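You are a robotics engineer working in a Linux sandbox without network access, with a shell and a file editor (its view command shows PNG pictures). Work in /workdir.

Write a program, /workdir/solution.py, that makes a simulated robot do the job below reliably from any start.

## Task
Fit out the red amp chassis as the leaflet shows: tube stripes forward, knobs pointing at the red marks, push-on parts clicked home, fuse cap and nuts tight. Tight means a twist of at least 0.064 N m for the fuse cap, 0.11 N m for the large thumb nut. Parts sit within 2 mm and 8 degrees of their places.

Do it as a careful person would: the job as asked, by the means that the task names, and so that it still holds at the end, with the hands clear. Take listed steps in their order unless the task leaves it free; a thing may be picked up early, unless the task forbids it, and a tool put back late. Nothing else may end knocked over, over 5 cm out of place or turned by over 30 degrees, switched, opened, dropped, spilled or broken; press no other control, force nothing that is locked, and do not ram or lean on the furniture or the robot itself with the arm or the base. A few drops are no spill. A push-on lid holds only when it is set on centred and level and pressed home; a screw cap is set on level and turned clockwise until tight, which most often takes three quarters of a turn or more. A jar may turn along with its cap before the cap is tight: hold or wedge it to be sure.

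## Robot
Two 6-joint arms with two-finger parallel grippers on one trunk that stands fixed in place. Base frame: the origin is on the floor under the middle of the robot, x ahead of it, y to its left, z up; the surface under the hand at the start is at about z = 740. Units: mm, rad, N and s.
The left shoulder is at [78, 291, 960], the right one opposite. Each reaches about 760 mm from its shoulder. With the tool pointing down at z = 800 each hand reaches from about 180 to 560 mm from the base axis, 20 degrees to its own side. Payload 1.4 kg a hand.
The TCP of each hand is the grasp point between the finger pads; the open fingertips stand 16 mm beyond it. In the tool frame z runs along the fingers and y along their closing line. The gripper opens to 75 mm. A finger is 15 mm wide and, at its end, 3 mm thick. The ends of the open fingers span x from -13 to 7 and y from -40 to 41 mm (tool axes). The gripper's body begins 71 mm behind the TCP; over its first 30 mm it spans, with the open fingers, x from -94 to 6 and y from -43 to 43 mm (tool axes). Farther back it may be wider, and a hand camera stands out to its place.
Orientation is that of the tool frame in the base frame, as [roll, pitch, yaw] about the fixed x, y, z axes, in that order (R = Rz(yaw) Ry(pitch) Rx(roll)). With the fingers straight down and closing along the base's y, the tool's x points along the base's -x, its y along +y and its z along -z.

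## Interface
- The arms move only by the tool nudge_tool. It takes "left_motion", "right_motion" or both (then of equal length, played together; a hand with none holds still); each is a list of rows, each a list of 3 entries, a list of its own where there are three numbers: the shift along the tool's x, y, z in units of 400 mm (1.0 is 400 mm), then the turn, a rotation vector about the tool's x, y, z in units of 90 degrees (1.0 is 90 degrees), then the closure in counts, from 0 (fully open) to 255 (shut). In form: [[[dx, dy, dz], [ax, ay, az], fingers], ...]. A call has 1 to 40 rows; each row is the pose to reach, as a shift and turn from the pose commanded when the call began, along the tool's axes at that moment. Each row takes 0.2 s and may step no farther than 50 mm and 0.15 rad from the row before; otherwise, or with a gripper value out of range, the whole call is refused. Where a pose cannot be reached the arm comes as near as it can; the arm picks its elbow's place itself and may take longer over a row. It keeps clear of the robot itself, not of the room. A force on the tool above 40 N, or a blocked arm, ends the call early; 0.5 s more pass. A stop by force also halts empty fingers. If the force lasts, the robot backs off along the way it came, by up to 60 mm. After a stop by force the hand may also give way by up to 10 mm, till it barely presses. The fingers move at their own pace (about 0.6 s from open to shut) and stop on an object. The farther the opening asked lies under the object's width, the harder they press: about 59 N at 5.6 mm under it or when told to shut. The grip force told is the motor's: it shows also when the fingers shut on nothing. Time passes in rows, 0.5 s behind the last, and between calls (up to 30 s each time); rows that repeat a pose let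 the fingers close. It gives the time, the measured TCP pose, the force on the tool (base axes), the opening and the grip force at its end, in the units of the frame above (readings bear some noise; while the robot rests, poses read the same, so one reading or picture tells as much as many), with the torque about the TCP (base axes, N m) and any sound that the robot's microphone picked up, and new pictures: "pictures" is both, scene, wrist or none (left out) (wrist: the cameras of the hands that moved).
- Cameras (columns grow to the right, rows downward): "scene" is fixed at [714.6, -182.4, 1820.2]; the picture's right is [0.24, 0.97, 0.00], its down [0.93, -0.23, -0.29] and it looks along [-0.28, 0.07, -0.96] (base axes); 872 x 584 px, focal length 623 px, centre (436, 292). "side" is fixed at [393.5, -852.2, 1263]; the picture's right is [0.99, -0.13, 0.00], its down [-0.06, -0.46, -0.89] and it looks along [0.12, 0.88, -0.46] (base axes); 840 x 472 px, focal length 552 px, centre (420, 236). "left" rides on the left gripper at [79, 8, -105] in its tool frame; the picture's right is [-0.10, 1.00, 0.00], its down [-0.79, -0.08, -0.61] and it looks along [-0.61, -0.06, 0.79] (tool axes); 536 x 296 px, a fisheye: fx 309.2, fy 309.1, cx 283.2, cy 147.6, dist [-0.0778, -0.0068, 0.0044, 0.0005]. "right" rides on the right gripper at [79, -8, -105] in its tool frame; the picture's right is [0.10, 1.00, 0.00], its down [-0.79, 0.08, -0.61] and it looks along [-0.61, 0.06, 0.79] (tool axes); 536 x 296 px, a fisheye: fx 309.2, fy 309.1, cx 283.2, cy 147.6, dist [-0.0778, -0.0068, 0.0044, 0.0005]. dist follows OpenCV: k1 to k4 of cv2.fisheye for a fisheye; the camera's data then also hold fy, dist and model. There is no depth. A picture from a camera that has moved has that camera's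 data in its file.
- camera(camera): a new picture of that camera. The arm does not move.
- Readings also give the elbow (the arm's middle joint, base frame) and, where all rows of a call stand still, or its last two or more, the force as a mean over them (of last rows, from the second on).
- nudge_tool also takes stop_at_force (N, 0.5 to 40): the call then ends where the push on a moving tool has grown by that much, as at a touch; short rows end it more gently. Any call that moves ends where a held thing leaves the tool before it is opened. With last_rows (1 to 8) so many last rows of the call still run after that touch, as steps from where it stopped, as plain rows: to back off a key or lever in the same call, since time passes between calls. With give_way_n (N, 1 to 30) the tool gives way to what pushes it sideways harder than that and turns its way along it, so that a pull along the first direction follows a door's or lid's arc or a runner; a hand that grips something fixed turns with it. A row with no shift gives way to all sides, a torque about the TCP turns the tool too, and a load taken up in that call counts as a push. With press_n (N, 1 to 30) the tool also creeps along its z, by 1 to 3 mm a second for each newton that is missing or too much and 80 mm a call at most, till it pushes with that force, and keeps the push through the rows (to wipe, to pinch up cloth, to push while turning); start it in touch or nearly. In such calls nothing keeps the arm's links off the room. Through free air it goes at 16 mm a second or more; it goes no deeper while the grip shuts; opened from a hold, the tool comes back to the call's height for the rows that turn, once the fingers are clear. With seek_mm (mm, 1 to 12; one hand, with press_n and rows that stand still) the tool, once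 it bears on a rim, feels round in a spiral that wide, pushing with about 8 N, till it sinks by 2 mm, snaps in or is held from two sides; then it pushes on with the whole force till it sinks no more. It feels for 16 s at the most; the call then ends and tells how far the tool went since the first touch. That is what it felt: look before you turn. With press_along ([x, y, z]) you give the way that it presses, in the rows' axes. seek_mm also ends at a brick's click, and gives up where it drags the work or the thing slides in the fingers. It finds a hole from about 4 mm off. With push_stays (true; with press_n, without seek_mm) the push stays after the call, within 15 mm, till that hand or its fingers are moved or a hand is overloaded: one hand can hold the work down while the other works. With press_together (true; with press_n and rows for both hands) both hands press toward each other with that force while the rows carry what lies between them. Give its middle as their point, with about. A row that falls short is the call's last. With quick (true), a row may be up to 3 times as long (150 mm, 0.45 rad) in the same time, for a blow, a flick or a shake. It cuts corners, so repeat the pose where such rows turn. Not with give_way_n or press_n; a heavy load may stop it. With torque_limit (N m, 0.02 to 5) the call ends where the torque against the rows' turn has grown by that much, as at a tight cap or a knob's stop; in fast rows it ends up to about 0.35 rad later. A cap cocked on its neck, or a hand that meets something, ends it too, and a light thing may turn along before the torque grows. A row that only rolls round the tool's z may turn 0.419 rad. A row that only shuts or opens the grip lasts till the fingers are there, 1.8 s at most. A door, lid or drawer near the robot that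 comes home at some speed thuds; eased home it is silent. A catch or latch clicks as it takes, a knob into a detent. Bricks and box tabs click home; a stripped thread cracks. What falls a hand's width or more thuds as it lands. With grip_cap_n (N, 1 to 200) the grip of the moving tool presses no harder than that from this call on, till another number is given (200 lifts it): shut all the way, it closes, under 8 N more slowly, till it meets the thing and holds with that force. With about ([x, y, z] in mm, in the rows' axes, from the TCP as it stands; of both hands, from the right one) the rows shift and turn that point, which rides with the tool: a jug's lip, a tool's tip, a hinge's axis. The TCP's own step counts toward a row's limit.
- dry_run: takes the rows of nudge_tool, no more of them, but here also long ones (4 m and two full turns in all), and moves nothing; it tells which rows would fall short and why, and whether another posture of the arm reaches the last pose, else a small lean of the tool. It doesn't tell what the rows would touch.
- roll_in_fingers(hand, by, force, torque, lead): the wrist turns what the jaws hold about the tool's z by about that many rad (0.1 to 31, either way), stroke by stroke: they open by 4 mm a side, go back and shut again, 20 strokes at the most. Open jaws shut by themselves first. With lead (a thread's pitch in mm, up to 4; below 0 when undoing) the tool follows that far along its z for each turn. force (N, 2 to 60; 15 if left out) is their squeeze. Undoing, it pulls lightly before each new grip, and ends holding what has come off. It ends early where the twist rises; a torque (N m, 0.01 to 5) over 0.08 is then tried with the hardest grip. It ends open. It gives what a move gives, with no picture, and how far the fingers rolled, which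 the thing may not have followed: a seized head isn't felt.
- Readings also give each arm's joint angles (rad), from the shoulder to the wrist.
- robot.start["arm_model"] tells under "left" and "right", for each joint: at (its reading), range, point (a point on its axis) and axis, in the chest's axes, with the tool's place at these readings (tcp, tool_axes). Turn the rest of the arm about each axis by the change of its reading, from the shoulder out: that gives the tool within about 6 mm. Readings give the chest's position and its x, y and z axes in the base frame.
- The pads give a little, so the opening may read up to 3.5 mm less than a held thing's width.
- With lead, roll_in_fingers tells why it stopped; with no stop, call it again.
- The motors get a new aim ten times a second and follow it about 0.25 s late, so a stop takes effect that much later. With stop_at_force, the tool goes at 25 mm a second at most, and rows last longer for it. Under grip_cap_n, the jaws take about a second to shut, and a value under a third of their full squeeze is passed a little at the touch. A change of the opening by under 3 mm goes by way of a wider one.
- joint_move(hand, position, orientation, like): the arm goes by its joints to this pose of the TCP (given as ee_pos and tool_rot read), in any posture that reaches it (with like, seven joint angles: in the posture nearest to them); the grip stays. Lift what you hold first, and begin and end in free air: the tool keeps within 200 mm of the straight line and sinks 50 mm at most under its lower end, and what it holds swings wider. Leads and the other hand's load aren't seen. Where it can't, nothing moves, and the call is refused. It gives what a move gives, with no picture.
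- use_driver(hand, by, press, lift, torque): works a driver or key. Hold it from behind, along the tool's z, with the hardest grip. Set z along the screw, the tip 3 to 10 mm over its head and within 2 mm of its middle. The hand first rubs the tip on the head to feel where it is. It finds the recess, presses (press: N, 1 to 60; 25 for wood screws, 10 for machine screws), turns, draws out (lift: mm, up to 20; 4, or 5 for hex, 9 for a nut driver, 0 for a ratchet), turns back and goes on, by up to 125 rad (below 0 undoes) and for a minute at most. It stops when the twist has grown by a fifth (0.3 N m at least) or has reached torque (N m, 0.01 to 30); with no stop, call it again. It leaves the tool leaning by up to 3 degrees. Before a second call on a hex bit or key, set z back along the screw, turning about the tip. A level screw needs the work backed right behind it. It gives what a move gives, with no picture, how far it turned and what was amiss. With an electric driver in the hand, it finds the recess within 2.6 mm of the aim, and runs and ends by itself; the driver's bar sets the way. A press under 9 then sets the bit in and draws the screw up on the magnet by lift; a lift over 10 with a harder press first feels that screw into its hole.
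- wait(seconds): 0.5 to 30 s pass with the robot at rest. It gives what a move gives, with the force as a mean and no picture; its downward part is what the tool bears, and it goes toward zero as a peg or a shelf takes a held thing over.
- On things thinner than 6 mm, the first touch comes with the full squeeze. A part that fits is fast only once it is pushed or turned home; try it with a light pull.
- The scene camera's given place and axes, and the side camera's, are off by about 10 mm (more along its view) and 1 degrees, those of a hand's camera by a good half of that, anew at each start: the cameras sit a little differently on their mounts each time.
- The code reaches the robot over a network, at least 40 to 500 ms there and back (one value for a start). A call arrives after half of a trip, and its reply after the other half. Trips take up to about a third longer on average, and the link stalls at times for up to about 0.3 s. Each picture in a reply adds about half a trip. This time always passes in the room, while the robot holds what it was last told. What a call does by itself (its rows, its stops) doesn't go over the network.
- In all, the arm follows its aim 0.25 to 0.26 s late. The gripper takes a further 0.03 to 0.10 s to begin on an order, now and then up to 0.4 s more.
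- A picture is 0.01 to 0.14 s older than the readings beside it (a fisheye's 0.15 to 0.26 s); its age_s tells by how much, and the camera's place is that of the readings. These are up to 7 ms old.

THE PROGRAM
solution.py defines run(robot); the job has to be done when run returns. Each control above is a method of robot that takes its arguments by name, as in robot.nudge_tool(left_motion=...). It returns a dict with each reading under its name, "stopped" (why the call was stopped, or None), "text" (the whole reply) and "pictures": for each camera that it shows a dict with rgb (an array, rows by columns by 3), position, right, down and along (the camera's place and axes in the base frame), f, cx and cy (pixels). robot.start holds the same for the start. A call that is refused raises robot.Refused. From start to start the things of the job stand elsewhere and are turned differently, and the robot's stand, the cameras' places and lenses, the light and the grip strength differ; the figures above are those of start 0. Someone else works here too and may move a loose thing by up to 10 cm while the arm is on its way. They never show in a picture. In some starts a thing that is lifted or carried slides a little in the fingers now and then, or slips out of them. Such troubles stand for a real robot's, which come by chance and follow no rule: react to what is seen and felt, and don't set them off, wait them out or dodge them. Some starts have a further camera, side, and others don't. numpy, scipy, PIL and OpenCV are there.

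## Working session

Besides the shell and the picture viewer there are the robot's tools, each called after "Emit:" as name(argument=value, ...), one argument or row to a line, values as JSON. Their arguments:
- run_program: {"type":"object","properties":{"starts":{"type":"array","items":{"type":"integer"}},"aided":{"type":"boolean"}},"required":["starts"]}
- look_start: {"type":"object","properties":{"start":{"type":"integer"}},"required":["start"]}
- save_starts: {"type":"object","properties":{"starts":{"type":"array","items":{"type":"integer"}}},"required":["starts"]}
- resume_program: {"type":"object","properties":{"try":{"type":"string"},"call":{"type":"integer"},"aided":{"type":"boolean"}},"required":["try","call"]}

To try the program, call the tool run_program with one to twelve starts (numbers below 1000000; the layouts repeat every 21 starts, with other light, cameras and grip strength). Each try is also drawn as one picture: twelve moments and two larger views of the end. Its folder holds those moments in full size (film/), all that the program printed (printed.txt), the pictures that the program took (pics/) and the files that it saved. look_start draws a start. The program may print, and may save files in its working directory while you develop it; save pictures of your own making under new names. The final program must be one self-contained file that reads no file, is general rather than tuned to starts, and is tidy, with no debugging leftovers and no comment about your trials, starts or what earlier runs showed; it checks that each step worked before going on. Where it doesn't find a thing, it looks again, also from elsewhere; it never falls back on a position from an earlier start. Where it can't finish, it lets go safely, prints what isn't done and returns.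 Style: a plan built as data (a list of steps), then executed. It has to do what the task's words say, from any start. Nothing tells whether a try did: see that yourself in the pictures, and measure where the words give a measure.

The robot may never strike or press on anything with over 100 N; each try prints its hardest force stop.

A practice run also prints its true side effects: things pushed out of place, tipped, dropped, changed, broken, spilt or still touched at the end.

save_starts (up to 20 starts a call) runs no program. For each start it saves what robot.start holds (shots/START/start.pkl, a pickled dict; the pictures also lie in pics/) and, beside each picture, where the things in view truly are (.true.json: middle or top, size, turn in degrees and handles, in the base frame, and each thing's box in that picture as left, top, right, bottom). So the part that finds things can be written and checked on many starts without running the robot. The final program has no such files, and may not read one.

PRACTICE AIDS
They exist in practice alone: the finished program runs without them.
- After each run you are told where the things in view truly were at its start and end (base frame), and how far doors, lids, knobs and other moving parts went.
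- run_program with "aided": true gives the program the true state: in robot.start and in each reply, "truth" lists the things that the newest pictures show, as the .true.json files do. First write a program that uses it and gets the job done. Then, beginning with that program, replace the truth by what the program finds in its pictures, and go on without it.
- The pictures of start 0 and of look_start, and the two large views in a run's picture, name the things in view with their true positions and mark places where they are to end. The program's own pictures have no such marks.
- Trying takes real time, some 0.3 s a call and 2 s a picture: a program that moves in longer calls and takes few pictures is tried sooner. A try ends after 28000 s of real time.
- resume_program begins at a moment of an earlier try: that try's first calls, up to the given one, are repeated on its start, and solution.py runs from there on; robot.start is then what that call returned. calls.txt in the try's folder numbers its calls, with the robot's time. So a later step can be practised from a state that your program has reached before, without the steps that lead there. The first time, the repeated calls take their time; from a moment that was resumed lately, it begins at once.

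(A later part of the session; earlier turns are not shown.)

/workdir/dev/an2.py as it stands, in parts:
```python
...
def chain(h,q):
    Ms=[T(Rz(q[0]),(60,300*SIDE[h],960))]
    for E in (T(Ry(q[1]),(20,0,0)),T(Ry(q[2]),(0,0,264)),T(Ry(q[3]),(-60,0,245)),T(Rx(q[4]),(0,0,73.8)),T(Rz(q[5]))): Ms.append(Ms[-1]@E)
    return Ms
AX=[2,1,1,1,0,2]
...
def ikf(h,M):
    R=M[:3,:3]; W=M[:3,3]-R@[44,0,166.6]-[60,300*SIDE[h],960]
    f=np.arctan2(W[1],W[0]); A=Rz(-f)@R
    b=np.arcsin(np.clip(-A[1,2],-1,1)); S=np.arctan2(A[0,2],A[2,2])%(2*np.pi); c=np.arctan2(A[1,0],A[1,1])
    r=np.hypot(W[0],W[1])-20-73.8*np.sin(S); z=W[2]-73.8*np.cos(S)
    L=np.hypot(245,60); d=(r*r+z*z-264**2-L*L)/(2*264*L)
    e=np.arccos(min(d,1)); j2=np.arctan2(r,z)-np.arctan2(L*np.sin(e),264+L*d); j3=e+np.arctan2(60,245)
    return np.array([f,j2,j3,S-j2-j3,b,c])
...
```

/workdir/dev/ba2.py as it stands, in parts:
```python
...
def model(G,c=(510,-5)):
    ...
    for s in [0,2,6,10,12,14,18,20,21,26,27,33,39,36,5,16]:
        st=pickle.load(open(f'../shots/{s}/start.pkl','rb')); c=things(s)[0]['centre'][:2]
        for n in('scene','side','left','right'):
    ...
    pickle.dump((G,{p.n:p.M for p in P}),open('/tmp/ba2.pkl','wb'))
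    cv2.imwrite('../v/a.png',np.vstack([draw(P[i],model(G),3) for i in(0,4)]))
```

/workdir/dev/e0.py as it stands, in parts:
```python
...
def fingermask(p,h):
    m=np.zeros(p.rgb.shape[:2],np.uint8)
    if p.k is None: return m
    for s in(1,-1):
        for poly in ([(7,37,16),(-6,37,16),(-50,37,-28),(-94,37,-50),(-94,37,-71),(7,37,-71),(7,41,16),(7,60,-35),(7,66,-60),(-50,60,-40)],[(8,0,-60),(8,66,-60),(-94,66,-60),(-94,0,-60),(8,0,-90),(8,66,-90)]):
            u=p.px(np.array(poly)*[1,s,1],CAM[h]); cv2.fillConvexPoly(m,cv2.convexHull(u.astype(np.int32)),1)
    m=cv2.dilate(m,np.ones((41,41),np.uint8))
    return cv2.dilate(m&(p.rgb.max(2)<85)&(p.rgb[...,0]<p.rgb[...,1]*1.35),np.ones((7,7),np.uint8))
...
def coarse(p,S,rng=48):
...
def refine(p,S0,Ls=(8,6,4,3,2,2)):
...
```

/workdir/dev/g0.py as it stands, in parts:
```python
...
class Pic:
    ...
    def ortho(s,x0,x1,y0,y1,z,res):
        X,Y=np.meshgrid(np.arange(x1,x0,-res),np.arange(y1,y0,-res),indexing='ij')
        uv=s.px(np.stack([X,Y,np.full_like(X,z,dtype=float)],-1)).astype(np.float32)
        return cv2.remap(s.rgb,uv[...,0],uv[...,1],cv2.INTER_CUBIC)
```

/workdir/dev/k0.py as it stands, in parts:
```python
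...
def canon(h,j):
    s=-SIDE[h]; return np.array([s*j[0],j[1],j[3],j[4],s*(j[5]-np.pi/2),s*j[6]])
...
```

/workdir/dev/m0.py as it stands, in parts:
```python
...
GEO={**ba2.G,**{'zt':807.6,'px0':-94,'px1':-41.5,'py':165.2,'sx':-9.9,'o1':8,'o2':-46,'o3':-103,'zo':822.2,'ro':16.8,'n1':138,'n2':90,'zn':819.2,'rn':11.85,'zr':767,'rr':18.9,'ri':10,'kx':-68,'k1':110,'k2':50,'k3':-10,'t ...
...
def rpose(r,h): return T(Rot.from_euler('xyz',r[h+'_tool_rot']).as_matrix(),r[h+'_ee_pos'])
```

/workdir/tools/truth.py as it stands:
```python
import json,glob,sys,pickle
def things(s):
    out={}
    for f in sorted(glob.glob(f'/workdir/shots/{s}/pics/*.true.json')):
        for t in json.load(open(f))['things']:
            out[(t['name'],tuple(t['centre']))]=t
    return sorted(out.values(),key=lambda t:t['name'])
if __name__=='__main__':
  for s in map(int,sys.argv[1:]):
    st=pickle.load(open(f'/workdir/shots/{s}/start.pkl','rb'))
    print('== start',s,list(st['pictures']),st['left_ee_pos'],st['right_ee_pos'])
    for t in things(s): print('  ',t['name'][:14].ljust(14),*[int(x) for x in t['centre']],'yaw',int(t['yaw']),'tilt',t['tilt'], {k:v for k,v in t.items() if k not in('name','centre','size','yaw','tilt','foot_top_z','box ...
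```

```bash
cd /workdir; cat > dev/an8b.py <<'E'
from an2 import *
def jac(h,q):
    Ms=chain(h,q); P=fk(h,q)[:3,3]
    return np.array([np.r_[np.cross(Ms[j][:3,AX[j]],P-Ms[j][:3,3])/1000,Ms[j][:3,AX[j]]] for j in range(6)]).T
if __name__=='__main__':
  for s in (4,6):
    R=pickle.load(open(f'../runs/008_start{s}/R.pkl','rb'))
    for h in ('right',):
        print(s,h)
        for x in [x for x in R if x['h']==h and x['tag'] in('pre','push')]:
            r=x['r']; q=canon(h,r[h+'_joint angles']); e=q-ikf(h,x['cmd']); W=np.r_[r[h+'_ft_force'],r[h+'_wrist_torque']]; tau=jac(h,q).T@W
            print(x['tag'],(rpose(r,h)-x['cmd'])[:3,3].round(1),W[:3],'e',(e/D),'tau',tau,(r['stopped'] or '')[:20])
E
cd dev; python3 an8b.py
```

```text
4 right
pre [2.  1.2 5. ] [ 0.2 -0.1  2.7] e [ 0.06 -0.19 -0.97  0.85  0.5  -0.02] tau [-0.11 -1.03 -0.56  0.09 -0.    0.02] 
push [2.3 0.6 4.3] [ 0.4  0.4 -0.5] e [ 0.06 -0.12 -0.83  0.87  0.5  -0.02] tau [-0.01  0.13 -0.07 -0.14 -0.02  0.02] 
push [2.5 0.8 7.7] [1.2 0.6 3.1] e [ 0.06 -0.47 -1.08  1.24  0.5  -0.02] tau [-0.22 -1.37 -1.05 -0.21 -0.01  0.06] 
push [ 2.2  1.1 13.3] [2.1 0.7 6. ] e [ 0.06 -1.   -1.6   2.29  0.38 -0.02] tau [-0.41 -2.62 -1.91 -0.32  0.01  0.02] 
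push [ 2.   1.2 20.8] [2.4 1.2 8. ] e [ 0.06 -1.63 -2.17  3.61  0.27 -0.02] tau [-0.38 -3.4  -2.44 -0.32 -0.11  0.05] 
push [ 1.8  1.5 28.3] [ 0.9 -0.2 12. ] e [ 0.06 -2.42 -2.74  4.73 -0.02 -0.02] tau [-0.33 -4.63 -2.55  0.33 -0.21  0.01] 
push [ 7.2  1.4 28.7] [ 2.  -0.7 11.2] e [-0.48 -2.6  -2.57  3.89 -0.02 -0.56] tau [-0.74 -4.39 -2.58  0.14 -0.06 -0.06] 
push [ 1.3 -4.2 28.5] [-2.3 -4.4 10.5] e [-0.51 -3.11 -1.44  4.41 -0.02 -0.59] tau [-0.55 -3.39 -0.58  1.49 -0.07 -0.16] 
push [ 3.4  5.3 28.6] [ 2.8  2.6 12. ] e [ 0.01 -2.66 -2.45  3.66 -0.65 -0.07] tau [-0.12 -5.05 -3.65 -0.48 -0.4   0.16] 
push [ 1.5  1.  12.9] [-4.9 -5.4  4.2] e [-0.28 -1.63 -0.39  1.08 -0.54 -0.3 ] tau [ 0.06 -0.61  1.55  1.88 -0.07 -0.32] 
push [-0.4 -1.4  1.6] [-2.  -1.7  0.6] e [-0.28 -0.3   0.23  0.22 -0.54 -0.3 ] tau [ 0.15  0.1   0.72  0.62 -0.03 -0.1 ] 
push [ 0.3  0.1 22.8] [-3.9 -4.9  7.2] e [-0.41 -2.77 -0.4   2.25 -0.89 -0.71] tau [-0.18 -1.95  0.55  1.72 -0.11 -0.24] 
push [ 0.2 -0.9 22.9] [1.9 0.  9.9] e [-0.3  -2.17 -1.62  3.82 -0.44 -0.42] tau [-0.6  -3.9  -2.46 -0.01 -0.15  0.08] 
push [ 0.5 -0.9 22.5] [-3.7 -3.7  8.1] e [-0.48 -2.59 -0.79  2.81 -0.94 -0.79] tau [ 0.17 -2.41  0.05  1.46 -0.32 -0.26] 
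push [ 0.1 -0.  22.8] [-3.5 -3.7  8. ] e [-0.35 -2.68 -0.67  2.67 -0.82  0.32] tau [-0.02 -2.35  0.08  1.51 -0.23 -0.1 ] 
push [ 2.3 -0.4 23.1] [1.8 0.6 8. ] e [-0.22 -2.71 -0.95  2.68 -0.01 -0.42] tau [-0.37 -3.26 -2.08 -0.04 -0.09  0.05] 
push [-0.2  0.8 23.3] [3.3 0.8 9.6] e [-0.38 -2.37 -1.44  3.4  -1.08 -0.58] tau [-0.79 -3.96 -2.9  -0.37 -0.06  0.08] 
pre [1.1 0.3 3.8] [-0.4  1.3  0.5] e [-0.13 -0.46 -0.16  0.2  -0.13 -0.07] tau [ 0.49 -0.19 -0.32 -0.1  -0.2   0.02] 
push [1.1 1.2 4.7] [1.2 1.1 1.5] e [-0.13 -0.61 -0.29  0.49 -0.13 -0.07] tau [-0.05 -0.73 -0.96 -0.42  0.07  0.01] 
push [1.1 1.7 8.3] [-1.3 -0.5  3.9] e [-0.02 -1.05 -0.48  1.05 -0.08 -0.02] tau [ 0.22 -1.28 -0.58  0.02  0.01  0.01] 
push [ 1.9  1.8 13.8] [-4.4 -1.8 10.7] e [-0.02 -1.79 -0.78  1.81  0.15 -0.07] tau [ 0.77 -3.4  -1.27  0.23 -0.03 -0.02] 
push [ 3.1  3.3 21.4] [-3.6 -2.9 10.9] e [ 0.15 -2.86 -1.12  2.53  0.55 -0.42] tau [ 0.25 -3.46 -1.21  0.25  0.24 -0.12] 
push [ 5.3  6.4 28.8] [-5.5 -4.8 14.7] e [ 0.38 -3.8  -1.29  2.49  1.07 -0.3 ] tau [ 0.27 -4.64 -1.34  0.43  0.36 -0.14] 
push [10.9  7.1 28.6] [-4.2 -3.5 14.1] e [ 0.19 -3.34 -1.44  1.52  1.97 -0.91] tau [ 0.33 -4.67 -1.87  0.03  0.35 -0.17] 
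push [ 6.7  3.3 28.5] [-6.7 -6.5 14.8] e [ 0.38 -3.91 -0.65  1.99  1.89 -0.96] tau [ 0.2  -4.5  -0.66  0.81  0.5  -0.24] 
push [ 7.4 14.9 28.5] [-4.  -1.4 13.9] e [ 1.14 -3.   -1.73  0.97  1.75 -0.15] tau [ 0.75 -4.9  -2.55 -0.42  0.25 -0.02] 
push [ 6.3  8.  13.8] [-2.9 -1.7  2.4] e [ 0.55 -1.62  0.19 -1.91  1.53 -0.02] tau [ 0.4  -0.6   0.41  0.38 -0.03 -0.03] 
push [2.5 3.3 0.8] [ 0.7  0.9 -0.7] e [ 0.27  0.17  0.13 -1.35  0.67 -0.07] tau [ 0.03  0.03 -0.32 -0.29  0.    0.05] 
push [ 4.4  6.8 23.3] [-6.3 -5.   9.4] e [ 0.31 -3.19 -0.4   0.76  0.51 -0.71] tau [ 0.54 -2.59  0.32  1.01  0.14 -0.18] 
push [ 5.8  7.2 23.1] [-3.3 -1.5 10.1] e [ 0.59 -2.78 -1.34  1.67  1.49 -0.45] tau [ 0.46 -3.5  -1.67 -0.23  0.19  0.02] 
push [ 6.6  8.4 23. ] [-3.1 -1.8  9.7] e [ 0.24 -3.02 -0.53  0.23  0.67 -0.58] tau [ 0.49 -3.32 -1.5  -0.14  0.05 -0.06] 
push [ 7.4 10.  23.4] [-3.2 -2.1  9.3] e [ 0.27 -2.84 -0.58 -0.24  0.71  0.23] tau [ 0.31 -3.14 -1.25  0.01  0.24 -0.02] 
push [ 8.5 10.  23.1] [-3.3 -3.1  8.1] e [ 0.55 -2.72 -0.63 -0.38  1.36 -0.95] tau [ 0.14 -2.63 -0.65  0.3   0.25 -0.12] 
push [ 7.9 10.2 23.2] [-1.9 -0.2  7. ] e [ 0.36 -2.47 -1.27  0.46  0.68 -0.56] tau [ 0.51 -2.51 -1.45 -0.33  0.05  0.01] 
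6 right
pre [ 0.6 -0.7  2.6] [ 1.  -0.1  1.2] e [ 0.05 -0.67  0.29 -0.15  0.41  0.01] tau [-0.24 -0.48 -0.46 -0.1   0.1  -0.01] 
push [ 0.6 -0.4  2. ] [ 0.7 -0.3  0.8] e [ 0.11 -0.52  0.32 -0.28  0.41  0.01] tau [-0.22 -0.3  -0.26 -0.03  0.11 -0.03] 
push [ 1.  -0.4  5.2] [-1.  -0.4  1.9] e [ 0.05 -0.83 -0.03  0.32  0.41  0.01] tau [ 0.03 -0.58 -0.05  0.28 -0.03  0.02] 
push [ 1.  -0.2 10.8] [1.  0.7 5.6] e [ 0.05 -1.29 -0.53  1.28  0.41  0.01] tau [ 0.01 -2.21 -1.52 -0.11 -0.13  0.05] 
push [ 1.3 -0.5 18.1] [ 2.3  0.6 10.2] e [ 0.05 -2.09 -1.02  2.58  0.41  0.01] tau [-0.28 -3.92 -2.69 -0.11 -0.06  0.04] 
push [ 1.2 -0.2 25.8] [ 2.   0.  12.5] e [ 0.05 -2.92 -1.58  3.97  0.41  0.01] tau [-0.43 -4.72 -2.99  0.07 -0.04  0.03] 
push [ 6.3  0.4 26.3] [ 3.5  1.1 13.7] e [-0.28 -3.1  -1.54  2.9   0.41 -0.27] tau [-0.35 -5.34 -3.86 -0.35 -0.12  0.06] 
push [ 0.4 -5.2 25.8] [-3.8 -5.3 11.1] e [-0.49 -3.38 -0.55  3.51  0.41 -0.59] tau [-0.87 -3.14 -0.08  1.86  0.18 -0.3 ] 
push [ 1.6  3.9 26. ] [ 2.7  0.8 11.9] e [ 0.26 -3.06 -1.48  3.2  -0.39  0.16] tau [-0.27 -4.57 -3.19 -0.17 -0.08  0.04] 
push [ 0.8 -0.5 11. ] [-3.2 -3.   3.3] e [-0.29 -1.98  0.62  0.19 -0.39 -0.28] tau [-0.32 -0.62  0.8   1.12  0.05 -0.13] 
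push [-0.2 -0.2  2.4] [-0.8 -0.5 -0.3] e [-0.17 -0.79  0.69 -0.55 -0.39 -0.16] tau [ 0.06  0.24  0.39  0.23 -0.01 -0.08] 
push [-0.   0.7 20.3] [-2.8 -3.2  7.7] e [-0.15 -2.63 -0.45  2.18 -0.63 -0.47] tau [-0.43 -2.21 -0.08  1.3   0.06 -0.18] 
push [-0.1 -0.5 20.6] [ 3.2 -0.1  9. ] e [-0.06 -2.4  -1.    3.11  0.15  0.02] tau [-0.71 -3.5  -2.63 -0.27  0.08  0.06] 
push [ 0.1 -0.9 20.3] [ 2.3 -1.6  9.8] e [-0.48 -2.42 -0.88  2.84 -0.79 -0.82] tau [-0.92 -3.66 -2.31  0.07  0.07 -0.11] 
push [-0.4  0.8 20.2] [-2.3 -1.1  7.2] e [-0.29 -2.28 -0.99  2.83 -0.79  0.35] tau [ 0.06 -2.17 -0.44  0.96 -0.15  0.03] 
push [ 0.9  0.5 20.2] [-2.2 -1.7  6.8] e [-0.07 -2.86 -0.26  1.82 -0.11 -0.3 ] tau [-0.1  -2.17 -0.44  0.87 -0.04 -0.07] 
push [-0.4  0.8 20.8] [ 2.7  0.4 11.1] e [-0.43 -2.4  -1.    3.01 -1.25 -0.26] tau [-0.39 -4.28 -3.08 -0.28 -0.13  0.01] 
pre [-0.1  0.9  4. ] [ 0.5 -0.1  2.5] e [ 0.08 -0.64 -0.01  0.39  0.09  0.33] tau [-0.12 -0.89 -0.8  -0.26  0.09 -0.03] 
push [-0.   1.1  3.3] [ 1.2 -1.1  2.6] e [ 0.19 -0.52 -0.15  0.25  0.09  0.33] tau [-0.54 -0.95 -0.83 -0.29  0.2  -0.08] 
push [1.9 1.1 6.8] [-0.1  0.   2.6] e [-0.04 -0.94 -0.34  0.62  0.09  0.28] tau [-0.03 -0.93 -0.71 -0.24  0.06  0.04] 
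push [ 3.7  3.  12.3] [-2.4 -1.8  6.2] e [ 0.08 -1.75 -0.54  0.89  0.09  0.28] tau [-0.08 -1.78 -0.54  0.11  0.15 -0.09] 
push [ 7.2  4.6 19.9] [-1.8 -1.7  4.6] e [ 0.08 -2.72 -0.89  1.18  0.49  0.16] tau [-0.2  -1.35 -0.37  0.06  0.13 -0.01] 
push [12.   7.4 27.5] [-4.6 -2.7 10.1] e [ 0.19 -3.5  -1.07  0.65  0.67  0.05] tau [ 0.05 -3.01 -0.85  0.07  0.16 -0.04] 
push [18.6 10.  27.6] [-3.3 -1.7 12. ] e [ 0.16 -2.83 -1.49 -1.1   1.25 -0.25] tau [ 0.16 -3.98 -2.08 -0.57  0.25 -0.12] 
push [15.4  4.8 27.2] [-9.  -4.2 14.9] e [-0.09 -3.38 -0.59 -0.64  1.52 -0.4 ] tau [ 0.49 -4.29 -0.58  0.42  0.18 -0.1 ] 
push [16.2 15.6 27.5] [-5.6 -0.2 16.5] e [ 0.83 -2.78 -1.47 -1.29  0.74  0.28] tau [ 1.08 -5.56 -3.01 -0.87 -0.06  0.04] 
push [14.1 10.  12.8] [1.5 0.2 0.6] e [ 0.19 -0.61 -0.37 -3.46  0.49  0.16] tau [-0.17 -0.48 -0.77 -0.43  0.06 -0.05] 
push [ 3.2  1.7 -0.5] [ 0.   0.4 -1.1] e [ 0.08  0.34  0.17 -1.51  0.49  0.16] tau [ 0.13  0.28  0.14 -0.03 -0.1   0.05] 
push [ 6.   4.5 21.9] [-9.3 -5.4 12.8] e [ 0.23 -3.36 -0.28  0.69  0.44 -0.72] tau [ 0.2  -3.18  0.55  1.11  0.27 -0.21] 
push [ 9.7  6.3 22.1] [-1.8 -0.2  7.6] e [ 0.5  -2.87 -0.92  0.46  1.33  0.03] tau [ 0.21 -2.55 -1.55 -0.45  0.05  0.07] 
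push [11.3  7.9 22.1] [-3.6 -1.9  8.7] e [ 0.06 -2.78 -0.45 -0.95 -0.05 -0.4 ] tau [ 0.16 -2.65 -0.95 -0.07  0.05 -0.06] 
push [11.8  9.7 22. ] [-1.4 -0.3  7.6] e [ 0.19 -2.54 -0.86 -0.84  0.29  0.48] tau [ 0.2  -2.69 -1.73 -0.56  0.07  0.01] 
push [13.6  8.7 21.8] [-6.3 -3.2  9.9] e [ 0.43 -2.5  -0.55 -1.55  1.03 -0.38] tau [ 0.27 -2.8  -0.19  0.51  0.14 -0.13] 
push [13.2  8.7 21.8] [-2.8 -0.8  7.4] e [ 0.11 -2.27 -1.13 -0.63  0.5  -0.01] tau [ 0.32 -2.33 -1.05 -0.26  0.05 -0.03] 
```

```bash
cd /workdir
python3 tools/truth.py 0; cat tools/sheet.py tools/last.sh; ls pics shots/0 shots/0/pics; ls v | head -50
```

```text
== start 0 ['scene', 'right', 'left', 'side'] [290.5, 163.9, 999.0] [306.1, -131.3, 998.7]
   amp chassis    510 -5 841 yaw -90 tilt 0 
   black power tu 640 -160 755 yaw 5 tilt 92 
   black power tu 642 -270 783 yaw -94 tilt 0 
   brown rectifie 496 -358 766 yaw 144 tilt 78 
   ceramic fuse   485 -240 765 yaw -90 tilt 0 
   fuse cap       407 -220 760 yaw 52 tilt 0 
   green pilot je 328 -357 758 yaw 44 tilt 0 
   large thumb nu 290 -221 745 yaw 106 tilt 0 
   pointer knob   301 226 759 yaw -169 tilt 0 
   pointer knob   372 313 759 yaw 98 tilt 0 
   pointer knob   466 348 759 yaw -97 tilt 0 
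   small preamp t 540 230 780 yaw -90 tilt 0 
   small preamp t 557 378 768 yaw 174 tilt 0 
   tube guard     343 -5 766 yaw -90 tilt 0 
   tube shield    373 413 773 yaw -136 tilt 0 
   tube shield    321 141 782 yaw -153 tilt 0 
import sys,cv2,numpy as np,pickle
# sheet.py log out cols scale flip idx...
L=pickle.load(open(sys.argv[1],'rb')); out,cols,s,flip=sys.argv[2],int(sys.argv[3]),float(sys.argv[4]),int(sys.argv[5])
ims=[]
for a in sys.argv[6:]:
    crop=None
    if ':' in a: a,c=a.split(':'); crop=list(map(int,c.split(',')))
    k=int(a); im=L[k]['pic']['rgb'][:,:,::-1]
    if crop: im=im[crop[1]:crop[3],crop[0]:crop[2]]
    if flip: im=im[::-1,::-1]
    im=cv2.resize(np.ascontiguousarray(im),None,fx=s,fy=s,interpolation=cv2.INTER_CUBIC if s>1 else cv2.INTER_AREA)
    cv2.putText(im,f"{k} {L[k]['tag']}",(3,14),0,0.5,(0,255,255),1); ims.append(im)
h=max(i.shape[0] for i in ims); w=max(i.shape[1] for i in ims)
rows=(len(ims)+cols-1)//cols
M=np.zeros((rows*h,cols*w,3),np.uint8)
for k,i in enumerate(ims): M[k//cols*h:k//cols*h+i.shape[0],k%cols*w:k%cols*w+i.shape[1]]=i
cv2.imwrite(out,M)
# print the last run's output
for d in $(ls -d /workdir/runs/$1_*); do echo "== $d"; cut -c1-${2:-260} $d/printed.txt; done
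pics:

shots/0:
pics
start.pkl

shots/0/pics:
000_left.json
000_left.png
000_left.true.json
000_right.json
000_right.png
000_right.true.json
000_scene.json
000_scene.png
000_scene.true.json
000_side.json
000_side.png
000_side.true.json
a.png
b.png
c.png
```

View /workdir/shots/0/pics/000_side.png

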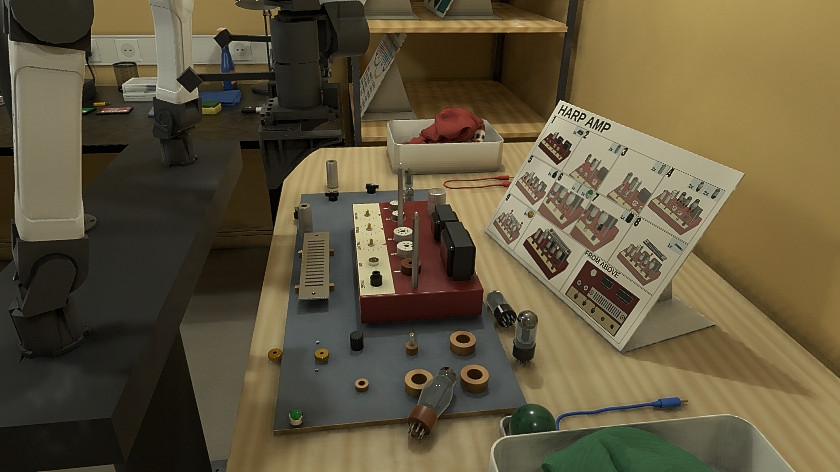

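```bash
cd /workdir; cat > tools/lay.py <<'E'
import sys; sys.path.insert(0,'/workdir/tools')
from truth import things
SH={'black power':'P','brown rect':'R','ceramic':'f','fuse cap':'C','green pilot':'J','large thumb':'N','pointer':'K','small pre':'p','tube shield':'S','amp ch':'CH','tube guard':'G'}
def short(n): return next((v for k,v in SH.items() if n.startswith(k)),n)
if __name__=='__main__':
  for s in (map(int,sys.argv[1:]) if len(sys.argv)>1 else range(21)):
    print(s,' '.join(f"{short(t['name'])}({t['centre'][0]},{t['centre'][1]},{t['centre'][2]-740}"+(f" t{t['tilt']}y{t['yaw']}" if t['tilt']>3 else '')+')' for t in things(s) if short(t['name']) not in 'fG'))
E
python3 tools/lay.py; python3 - <<'E'
import pickle
L=pickle.load(open('/workdir/runs/004_start0/log.pkl','rb'))
print([(i,l['cam'][0],l['tag']) for i,l in enumerate(L)])
E
```

```text
0 CH(510.0,-5.0,101.0) P(640.0,-160.0,15.0 t92y5.0) P(642.0,-270.0,43.0) R(496.0,-358.0,26.0 t78y144.0) C(407.0,-220.0,20.0) J(328.0,-357.0,18.0) N(290.0,-221.0,5.0) K(301.0,226.0,19.0) K(372.0,313.0,19.0) K(466.0,348.0,19.0) p(540.0,230.0,40.0) p(557.0,378.0,28.0) S(373.0,413.0,33.0) S(321.0,141.0,42.0)
1 CH(410.0,-105.0,101.0) P(511.0,-342.0,52.0) P(507.0,-423.0,52.0) R(341.0,-447.0,27.0 t87y68.0) C(290.0,-323.0,20.0) J(402.0,-492.0,9.0) N(237.0,-328.0,14.0) K(283.0,124.0,19.0) K(216.0,146.0,19.0) K(239.0,274.0,10.0) p(479.0,157.0,20.0 t90y-162.0) p(413.0,267.0,28.0) S(309.0,289.0,14.0 t90y-1.0) S(224.0,79.0,42.0)
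2 CH(510.0,-55.0,101.0) P(488.0,-321.0,24.0 t92y-91.0) P(604.0,-355.0,52.0) R(431.0,-403.0,26.0 t78y-180.0) C(410.0,-290.0,20.0) J(607.0,-272.0,18.0) N(331.0,-218.0,14.0) K(377.0,179.0,19.0) K(287.0,190.0,13.0 t29y173.0) K(418.0,267.0,19.0) p(504.0,217.0,37.0) p(546.0,281.0,37.0) S(338.0,101.0,42.0) S(408.0,323.0,33.0)
3 CH(408.0,27.0,101.0) P(535.0,-219.0,43.0) P(446.0,-391.0,19.0 t101y-56.0) R(411.0,-389.0,21.0 t100y0.0) C(349.0,-204.0,20.0) J(570.0,-329.0,8.0 t49y54.0) N(247.0,-150.0,14.0) K(251.0,171.0,19.0) K(314.0,254.0,19.0) K(246.0,290.0,19.0) p(435.0,254.0,26.0 t69y-172.0) p(421.0,342.0,37.0) S(518.0,228.0,42.0) S(338.0,329.0,42.0)
4 CH(410.0,45.0,101.0) P(460.0,-190.0,54.0) P(460.0,-265.0,54.0) R(396.0,-310.0,26.0 t82y125.0) C(331.0,-246.0,20.0) J(548.0,-157.0,9.0 t180y-13.0) N(210.0,-101.0,14.0) K(217.0,275.0,19.0) K(320.0,335.0,19.0) K(236.0,352.0,19.0) p(446.0,308.0,37.0) p(456.0,389.0,37.0) S(447.0,448.0,33.0) S(317.0,446.0,33.0)
5 CH(410.0,45.0,101.0) P(580.0,-181.0,15.0 t93y90.0) P(388.0,-224.0,24.0 t92y-130.0) R(350.0,-345.0,18.0 t87y117.0) C(312.0,-152.0,20.0) J(281.0,-111.0,18.0) N(238.0,-104.0,14.0) K(263.0,251.0,19.0) K(282.0,300.0,19.0) K(305.0,497.0,10.0) p(401.0,267.0,37.0) p(417.0,327.0,37.0) S(493.0,358.0,42.0) S(587.0,358.0,33.0)
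6 CH(460.0,-55.0,101.0) P(544.0,-282.0,52.0) P(562.0,-338.0,52.0) R(415.0,-404.0,27.0 t87y-102.0) C(391.0,-263.0,20.0) J(287.0,-350.0,18.0) N(265.0,-244.0,14.0) K(350.0,168.0,19.0) K(295.0,208.0,19.0) K(317.0,350.0,10.0) p(485.0,218.0,37.0) p(485.0,347.0,28.0) S(540.0,213.0,42.0) S(431.0,349.0,33.0)
7 CH(510.0,95.0,101.0) P(597.0,-164.0,52.0) P(642.0,-241.0,43.0) R(456.0,-324.0,18.0 t87y49.0) C(450.0,-129.0,20.0) J(411.0,-297.0,9.0) N(356.0,-88.0,14.0) K(278.0,300.0,10.0) K(362.0,324.0,19.0) K(276.0,369.0,11.0 t90y-100.0) p(516.0,333.0,37.0) p(536.0,452.0,37.0) S(654.0,292.0,14.0 t90y-119.0) S(433.0,495.0,33.0)
8 CH(560.0,-5.0,101.0) P(610.0,-240.0,54.0) P(661.0,-344.0,52.0) R(565.0,-366.0,26.0 t78y160.0) C(425.0,-276.0,20.0) J(686.0,-171.0,9.0) N(360.0,-169.0,14.0) K(366.0,215.0,19.0) K(509.0,262.0,19.0) K(420.0,373.0,11.0 t90y156.0) p(621.0,235.0,37.0) p(587.0,341.0,37.0) S(560.0,227.0,42.0) S(468.0,331.0,42.0)
9 CH(560.0,-5.0,101.0) P(693.0,-285.0,43.0) P(709.0,-324.0,16.0 t92y-109.0) R(511.0,-345.0,27.0 t87y57.0) C(437.0,-291.0,20.0) J(716.0,-298.0,8.0 t90y-25.0) N(417.0,-217.0,14.0) K(389.0,194.0,19.0) K(365.0,248.0,19.0) K(395.0,318.0,19.0) p(588.0,265.0,37.0) p(570.0,332.0,37.0) S(736.0,160.0,33.0) S(484.0,197.0,42.0)
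10 CH(510.0,-5.0,101.0) P(631.0,-276.0,43.0) P(644.0,-337.0,43.0) R(588.0,-438.0,18.0 t87y121.0) C(428.0,-201.0,20.0) J(524.0,-377.0,9.0 t137y88.0) N(388.0,-185.0,14.0) K(354.0,180.0,19.0) K(424.0,207.0,19.0) K(351.0,274.0,19.0) p(582.0,195.0,19.0 t90y47.0) p(524.0,260.0,37.0) S(402.0,314.0,42.0) S(586.0,329.0,42.0)
11 CH(560.0,45.0,101.0) P(549.0,-155.0,24.0 t92y-104.0) P(681.0,-239.0,43.0) R(462.0,-228.0,27.0 t87y47.0) C(412.0,-140.0,20.0) J(455.0,-149.0,18.0) N(372.0,-146.0,14.0) K(354.0,285.0,19.0) K(482.0,332.0,19.0) K(337.0,355.0,10.0) p(540.0,322.0,19.0 t90y113.0) p(586.0,421.0,28.0) S(388.0,362.0,42.0) S(631.0,319.0,42.0)
12 CH(510.0,45.0,101.0) P(650.0,-164.0,19.0 t101y107.0) P(504.0,-393.0,15.0 t93y88.0) R(441.0,-280.0,27.0 t86y175.0) C(397.0,-153.0,20.0) J(507.0,-420.0,8.0 t90y-32.0) N(334.0,-135.0,14.0) K(353.0,219.0,19.0) K(412.0,289.0,19.0) K(464.0,391.0,19.0) p(540.0,280.0,40.0) p(540.0,393.0,37.0) S(622.0,439.0,14.0 t90y-15.0) S(354.0,437.0,33.0)
13 CH(460.0,95.0,101.0) P(643.0,-162.0,15.0 t92y-167.0) P(498.0,-292.0,20.0 t101y174.0) R(372.0,-366.0,18.0 t87y-130.0) C(342.0,-115.0,20.0) J(260.0,-189.0,18.0) N(294.0,-126.0,14.0) K(217.0,276.0,9.0 t110y138.0) K(322.0,332.0,19.0) K(272.0,366.0,19.0) p(490.0,330.0,40.0) p(508.0,415.0,37.0) S(556.0,363.0,42.0) S(610.0,179.0,33.0)
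14 CH(560.0,95.0,101.0) P(701.0,-129.0,15.0 t92y-83.0) P(610.0,-215.0,54.0) R(421.0,-194.0,27.0 t87y22.0) C(471.0,-100.0,20.0) J(665.0,-206.0,18.0) N(384.0,-48.0,14.0) K(384.0,280.0,19.0) K(473.0,362.0,19.0) K(490.0,449.0,19.0) p(619.0,324.0,37.0) p(601.0,493.0,28.0) S(436.0,267.0,42.0) S(408.0,487.0,33.0)
15 CH(510.0,-5.0,101.0) P(599.0,-251.0,52.0) P(560.0,-315.0,54.0) R(460.0,-241.0,27.0 t87y19.0) C(419.0,-219.0,20.0) J(429.0,-385.0,9.0) N(280.0,-215.0,5.0) N(350.0,-265.0,14.0) K(382.0,173.0,19.0) K(282.0,212.0,10.0) K(312.0,303.0,19.0) p(517.0,221.0,37.0) p(512.0,314.0,37.0) S(462.0,397.0,33.0) S(341.0,393.0,14.0 t90y-23.0)
16 CH(510.0,45.0,101.0) P(652.0,-151.0,43.0) P(653.0,-242.0,43.0) R(519.0,-333.0,21.0 t102y20.0) C(453.0,-153.0,20.0) J(303.0,-273.0,18.0) N(366.0,-142.0,14.0) K(316.0,252.0,19.0) K(324.0,348.0,19.0) K(285.0,409.0,10.0) p(525.0,383.0,37.0) p(568.0,431.0,28.0) S(465.0,389.0,42.0) S(658.0,349.0,14.0 t90y-82.0)
17 CH(460.0,95.0,101.0) P(598.0,-195.0,43.0) P(472.0,-296.0,15.0 t92y131.0) R(439.0,-282.0,52.0) C(382.0,-159.0,20.0) J(401.0,-105.0,18.0) N(356.0,-104.0,14.0) K(407.0,293.0,19.0) K(216.0,325.0,9.0 t110y34.0) K(264.0,394.0,19.0) p(499.0,304.0,37.0) p(504.0,416.0,37.0) S(276.0,243.0,42.0) S(414.0,452.0,42.0)
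18 CH(510.0,-105.0,101.0) P(560.0,-340.0,54.0) P(572.0,-448.0,52.0) R(509.0,-464.0,27.0 t86y-98.0) C(444.0,-352.0,20.0) J(338.0,-400.0,18.0) N(323.0,-248.0,14.0) K(372.0,111.0,19.0) K(422.0,164.0,19.0) K(322.0,299.0,10.0) p(559.0,162.0,37.0) p(512.0,247.0,37.0) S(364.0,48.0,42.0) S(504.0,185.0,42.0)
19 CH(560.0,-5.0,101.0) P(652.0,-209.0,52.0) P(610.0,-315.0,54.0) R(513.0,-341.0,28.0 t86y-124.0) C(486.0,-245.0,20.0) J(439.0,-179.0,18.0) N(330.0,-189.0,5.0) K(383.0,194.0,19.0) K(472.0,218.0,19.0) K(356.0,290.0,19.0) p(563.0,275.0,37.0) p(609.0,352.0,37.0) S(713.0,256.0,14.0 t90y2.0) S(333.0,6.0,33.0)
20 CH(460.0,45.0,101.0) P(555.0,-162.0,52.0) P(510.0,-265.0,54.0) R(407.0,-290.0,27.0 t87y50.0) C(337.0,-232.0,20.0) J(605.0,-127.0,9.0) N(234.0,-145.0,5.0) K(377.0,275.0,19.0) K(332.0,300.0,19.0) K(265.0,342.0,19.0) p(516.0,293.0,37.0) p(528.0,332.0,37.0) S(388.0,361.0,42.0) S(468.0,449.0,33.0)
[(0, 'r', 'ch'), (1, 'r', 'ch'), (2, 'r', 'ch'), (3, 'r', 'ch'), (4, 'r', 'rect'), (5, 'r', 'rect'), (6, 'r', 'rect'), (7, 'r', 'fuse'), (8, 'r', 'cap'), (9, 'r', 'nut'), (10, 'r', 'jw'), (11, 'r', 'pw'), (12, 'r', 'pw'), (13, 'r', 'gd'), (14, 'r', 'gd'), (15, 'l', 'ch'), (16, 'l', 'ch'), (17, 'l', 'ch'), (18, 'l', 'ch'), (19, 'l', 'pre'), (20, 'l', 'pre'), (21, 'l', 'pre'), (22, 'l', 'pre'), (23, 'l', 'sh'), (24, 'l', 'kn'), (25, 'l', 'kn'), (26, 'l', 'kn'), (27, 'r', 'hand'), (28, 'r', 'hand'), (29, 'l', 'own'), (30, 'r', 'hand'), (31, 'r', 'hand'), (32, 'l', 'own')]
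```

```bash
cd /workdir; python3 tools/sheet.py runs/004_start0/log.pkl v/a.png 3 1.1 1 4 5 6 7 8 9 10 11 12 13 14 19; python3 tools/sheet.py runs/004_start0/log.pkl v/b.png 3 1.1 1 20 21 22 23 24 25 26 0 1 2 16 17
```

```text
(no output)
```

View /workdir/v/a.png

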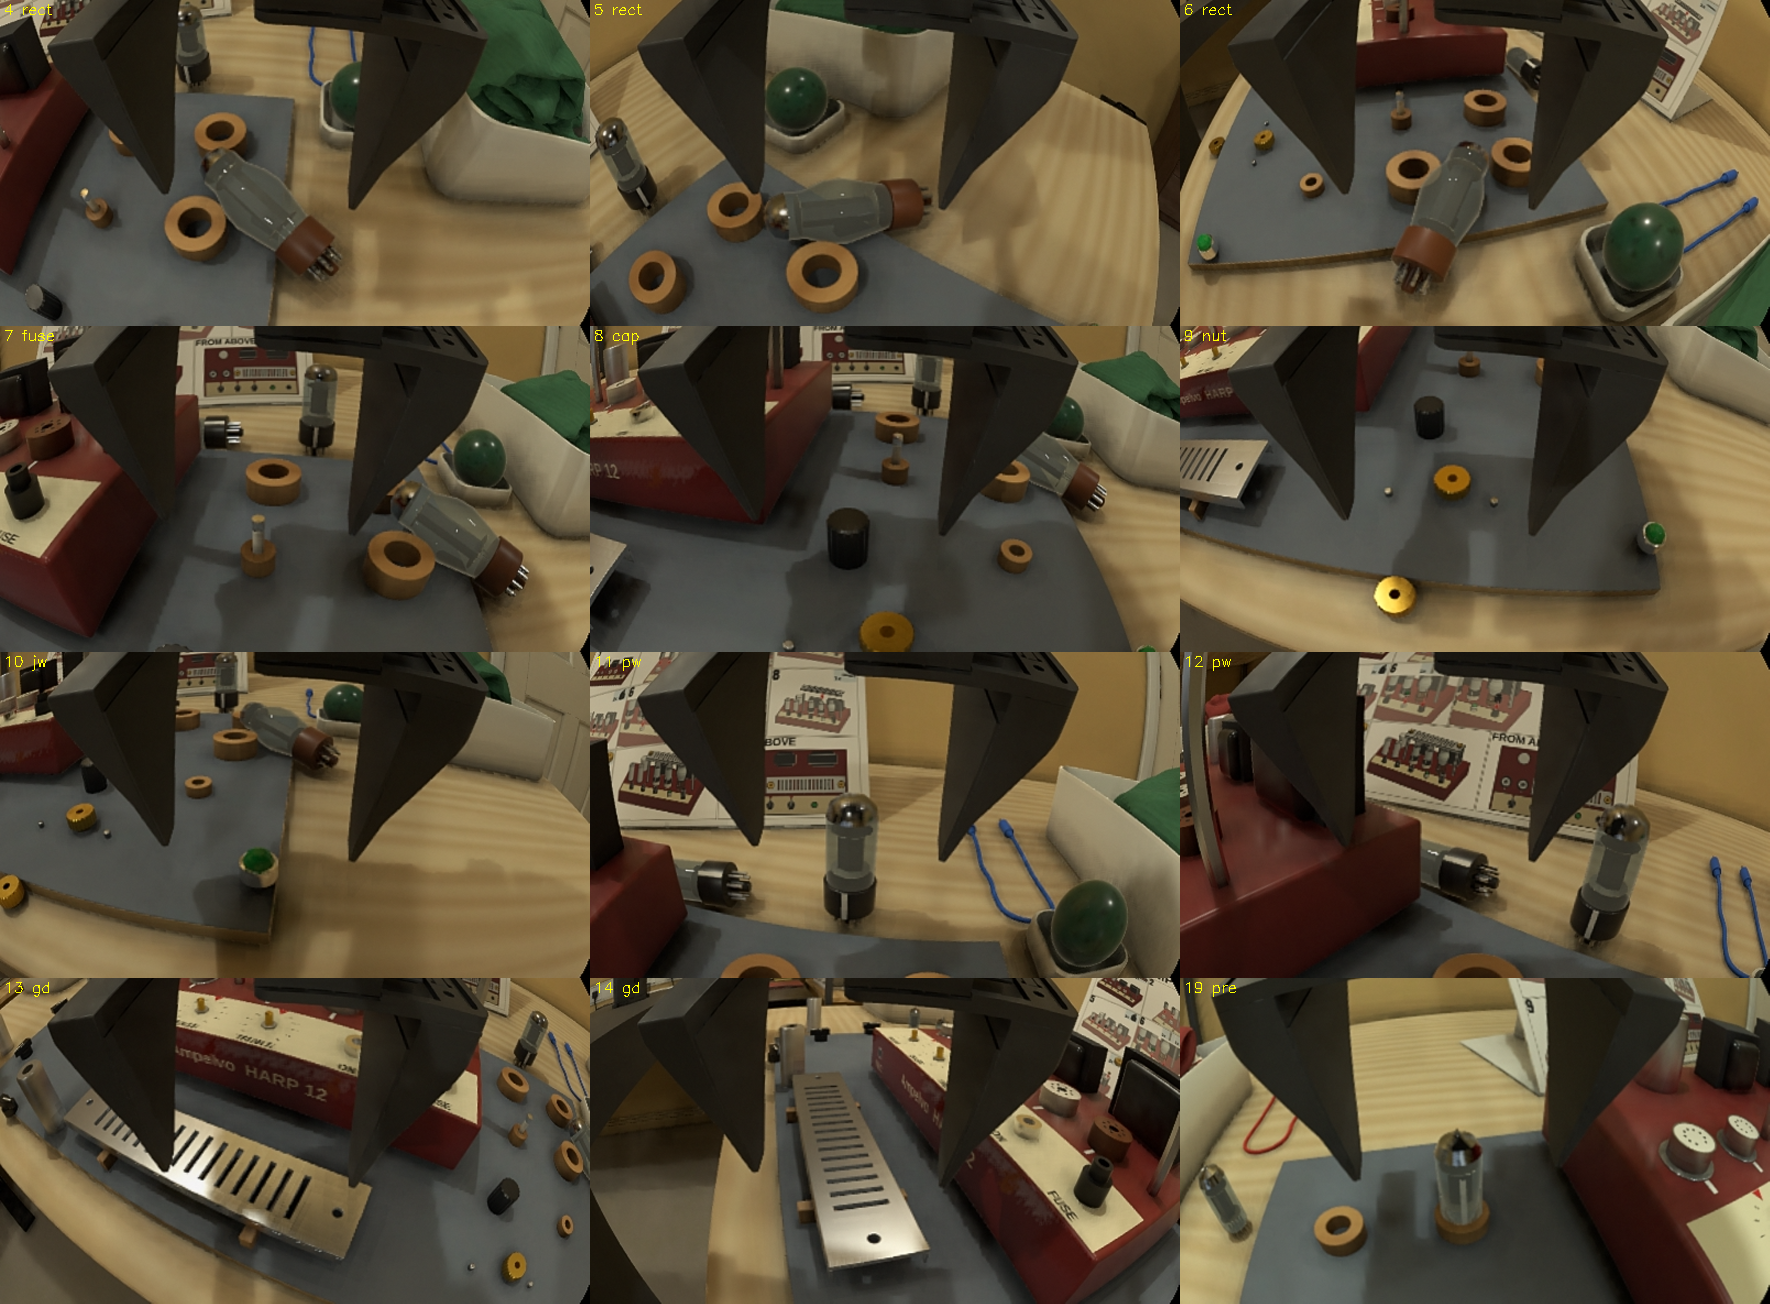

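View /workdir/v/b.png

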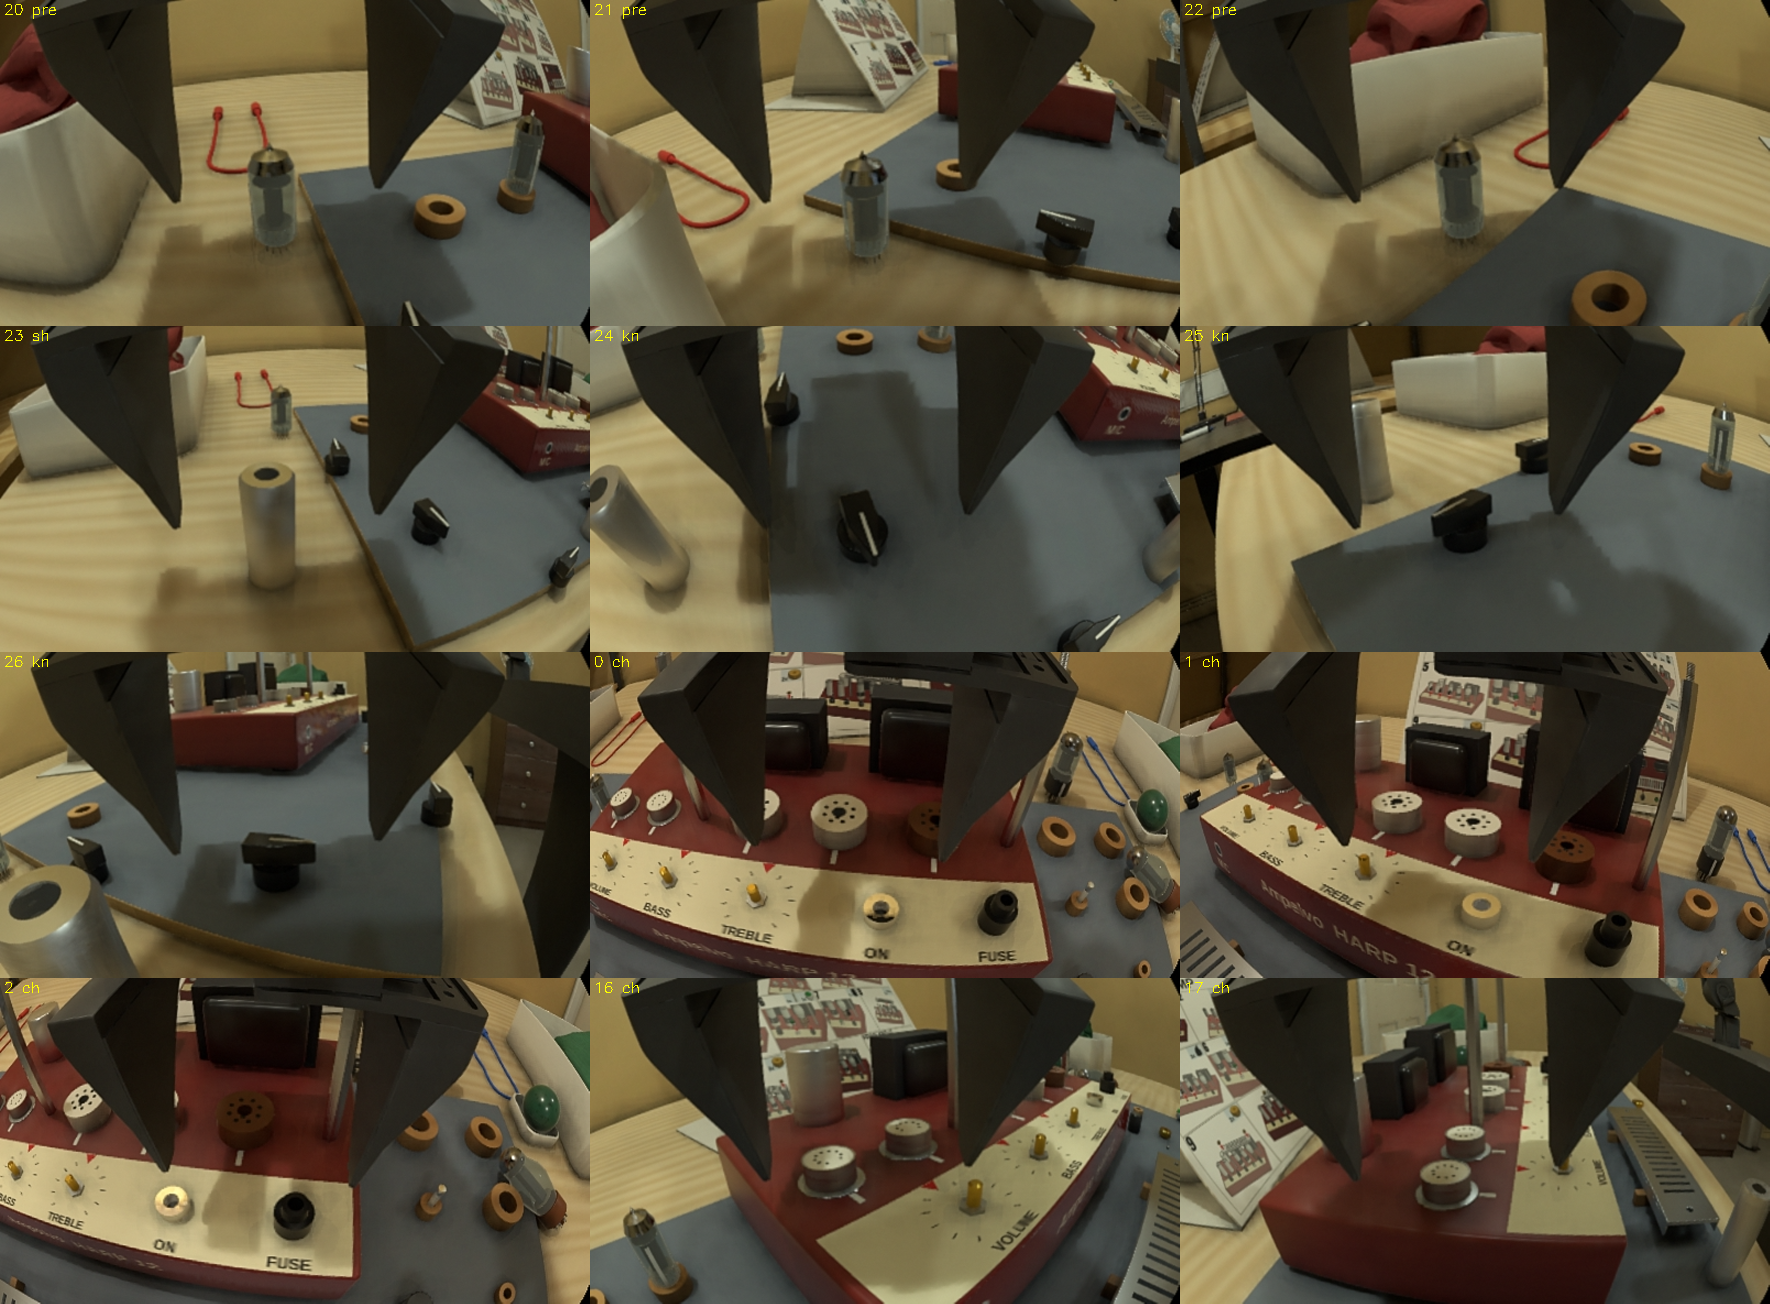

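```bash
cd /workdir/dev; cat > o1.py <<'E'
from m0 import *
from truth import things
ims=[]
for s in map(int,sys.argv[1:]):
    st=pickle.load(open(f'../shots/{s}/start.pkl','rb')); c=things(s)[0]['centre'][:2]
    p=Pic(st['pictures']['scene']); p.mask=fingermask(p,'scene'); S=ba2.model(GEO,c); coarse(p,S,28); r=refine(p,S); print(s,r,p.M[:3,3].round(),p.f)
    im=p.ortho(c[0]-330,c[0]+470,c[1]-750,c[1]+750,742,2.6)[:,:,::-1].copy(); cv2.putText(im,str(s),(3,14),0,.5,(0,255,255)); ims.append(im)
cv2.imwrite('../v/a.png',np.vstack([np.hstack(ims[i:i+3]) for i in range(0,len(ims),3)]))
E
python3 o1.py 0 1 2 3 7 9 12 13 14 18 19 21
```

```text
Traceback (most recent call last):
  File "/workdir/dev/o1.py", line 4, in <module>
    for s in map(int,sys.argv[1:]):
                     ^^^
NameError: name 'sys' is not defined. Did you forget to import 'sys'?
```

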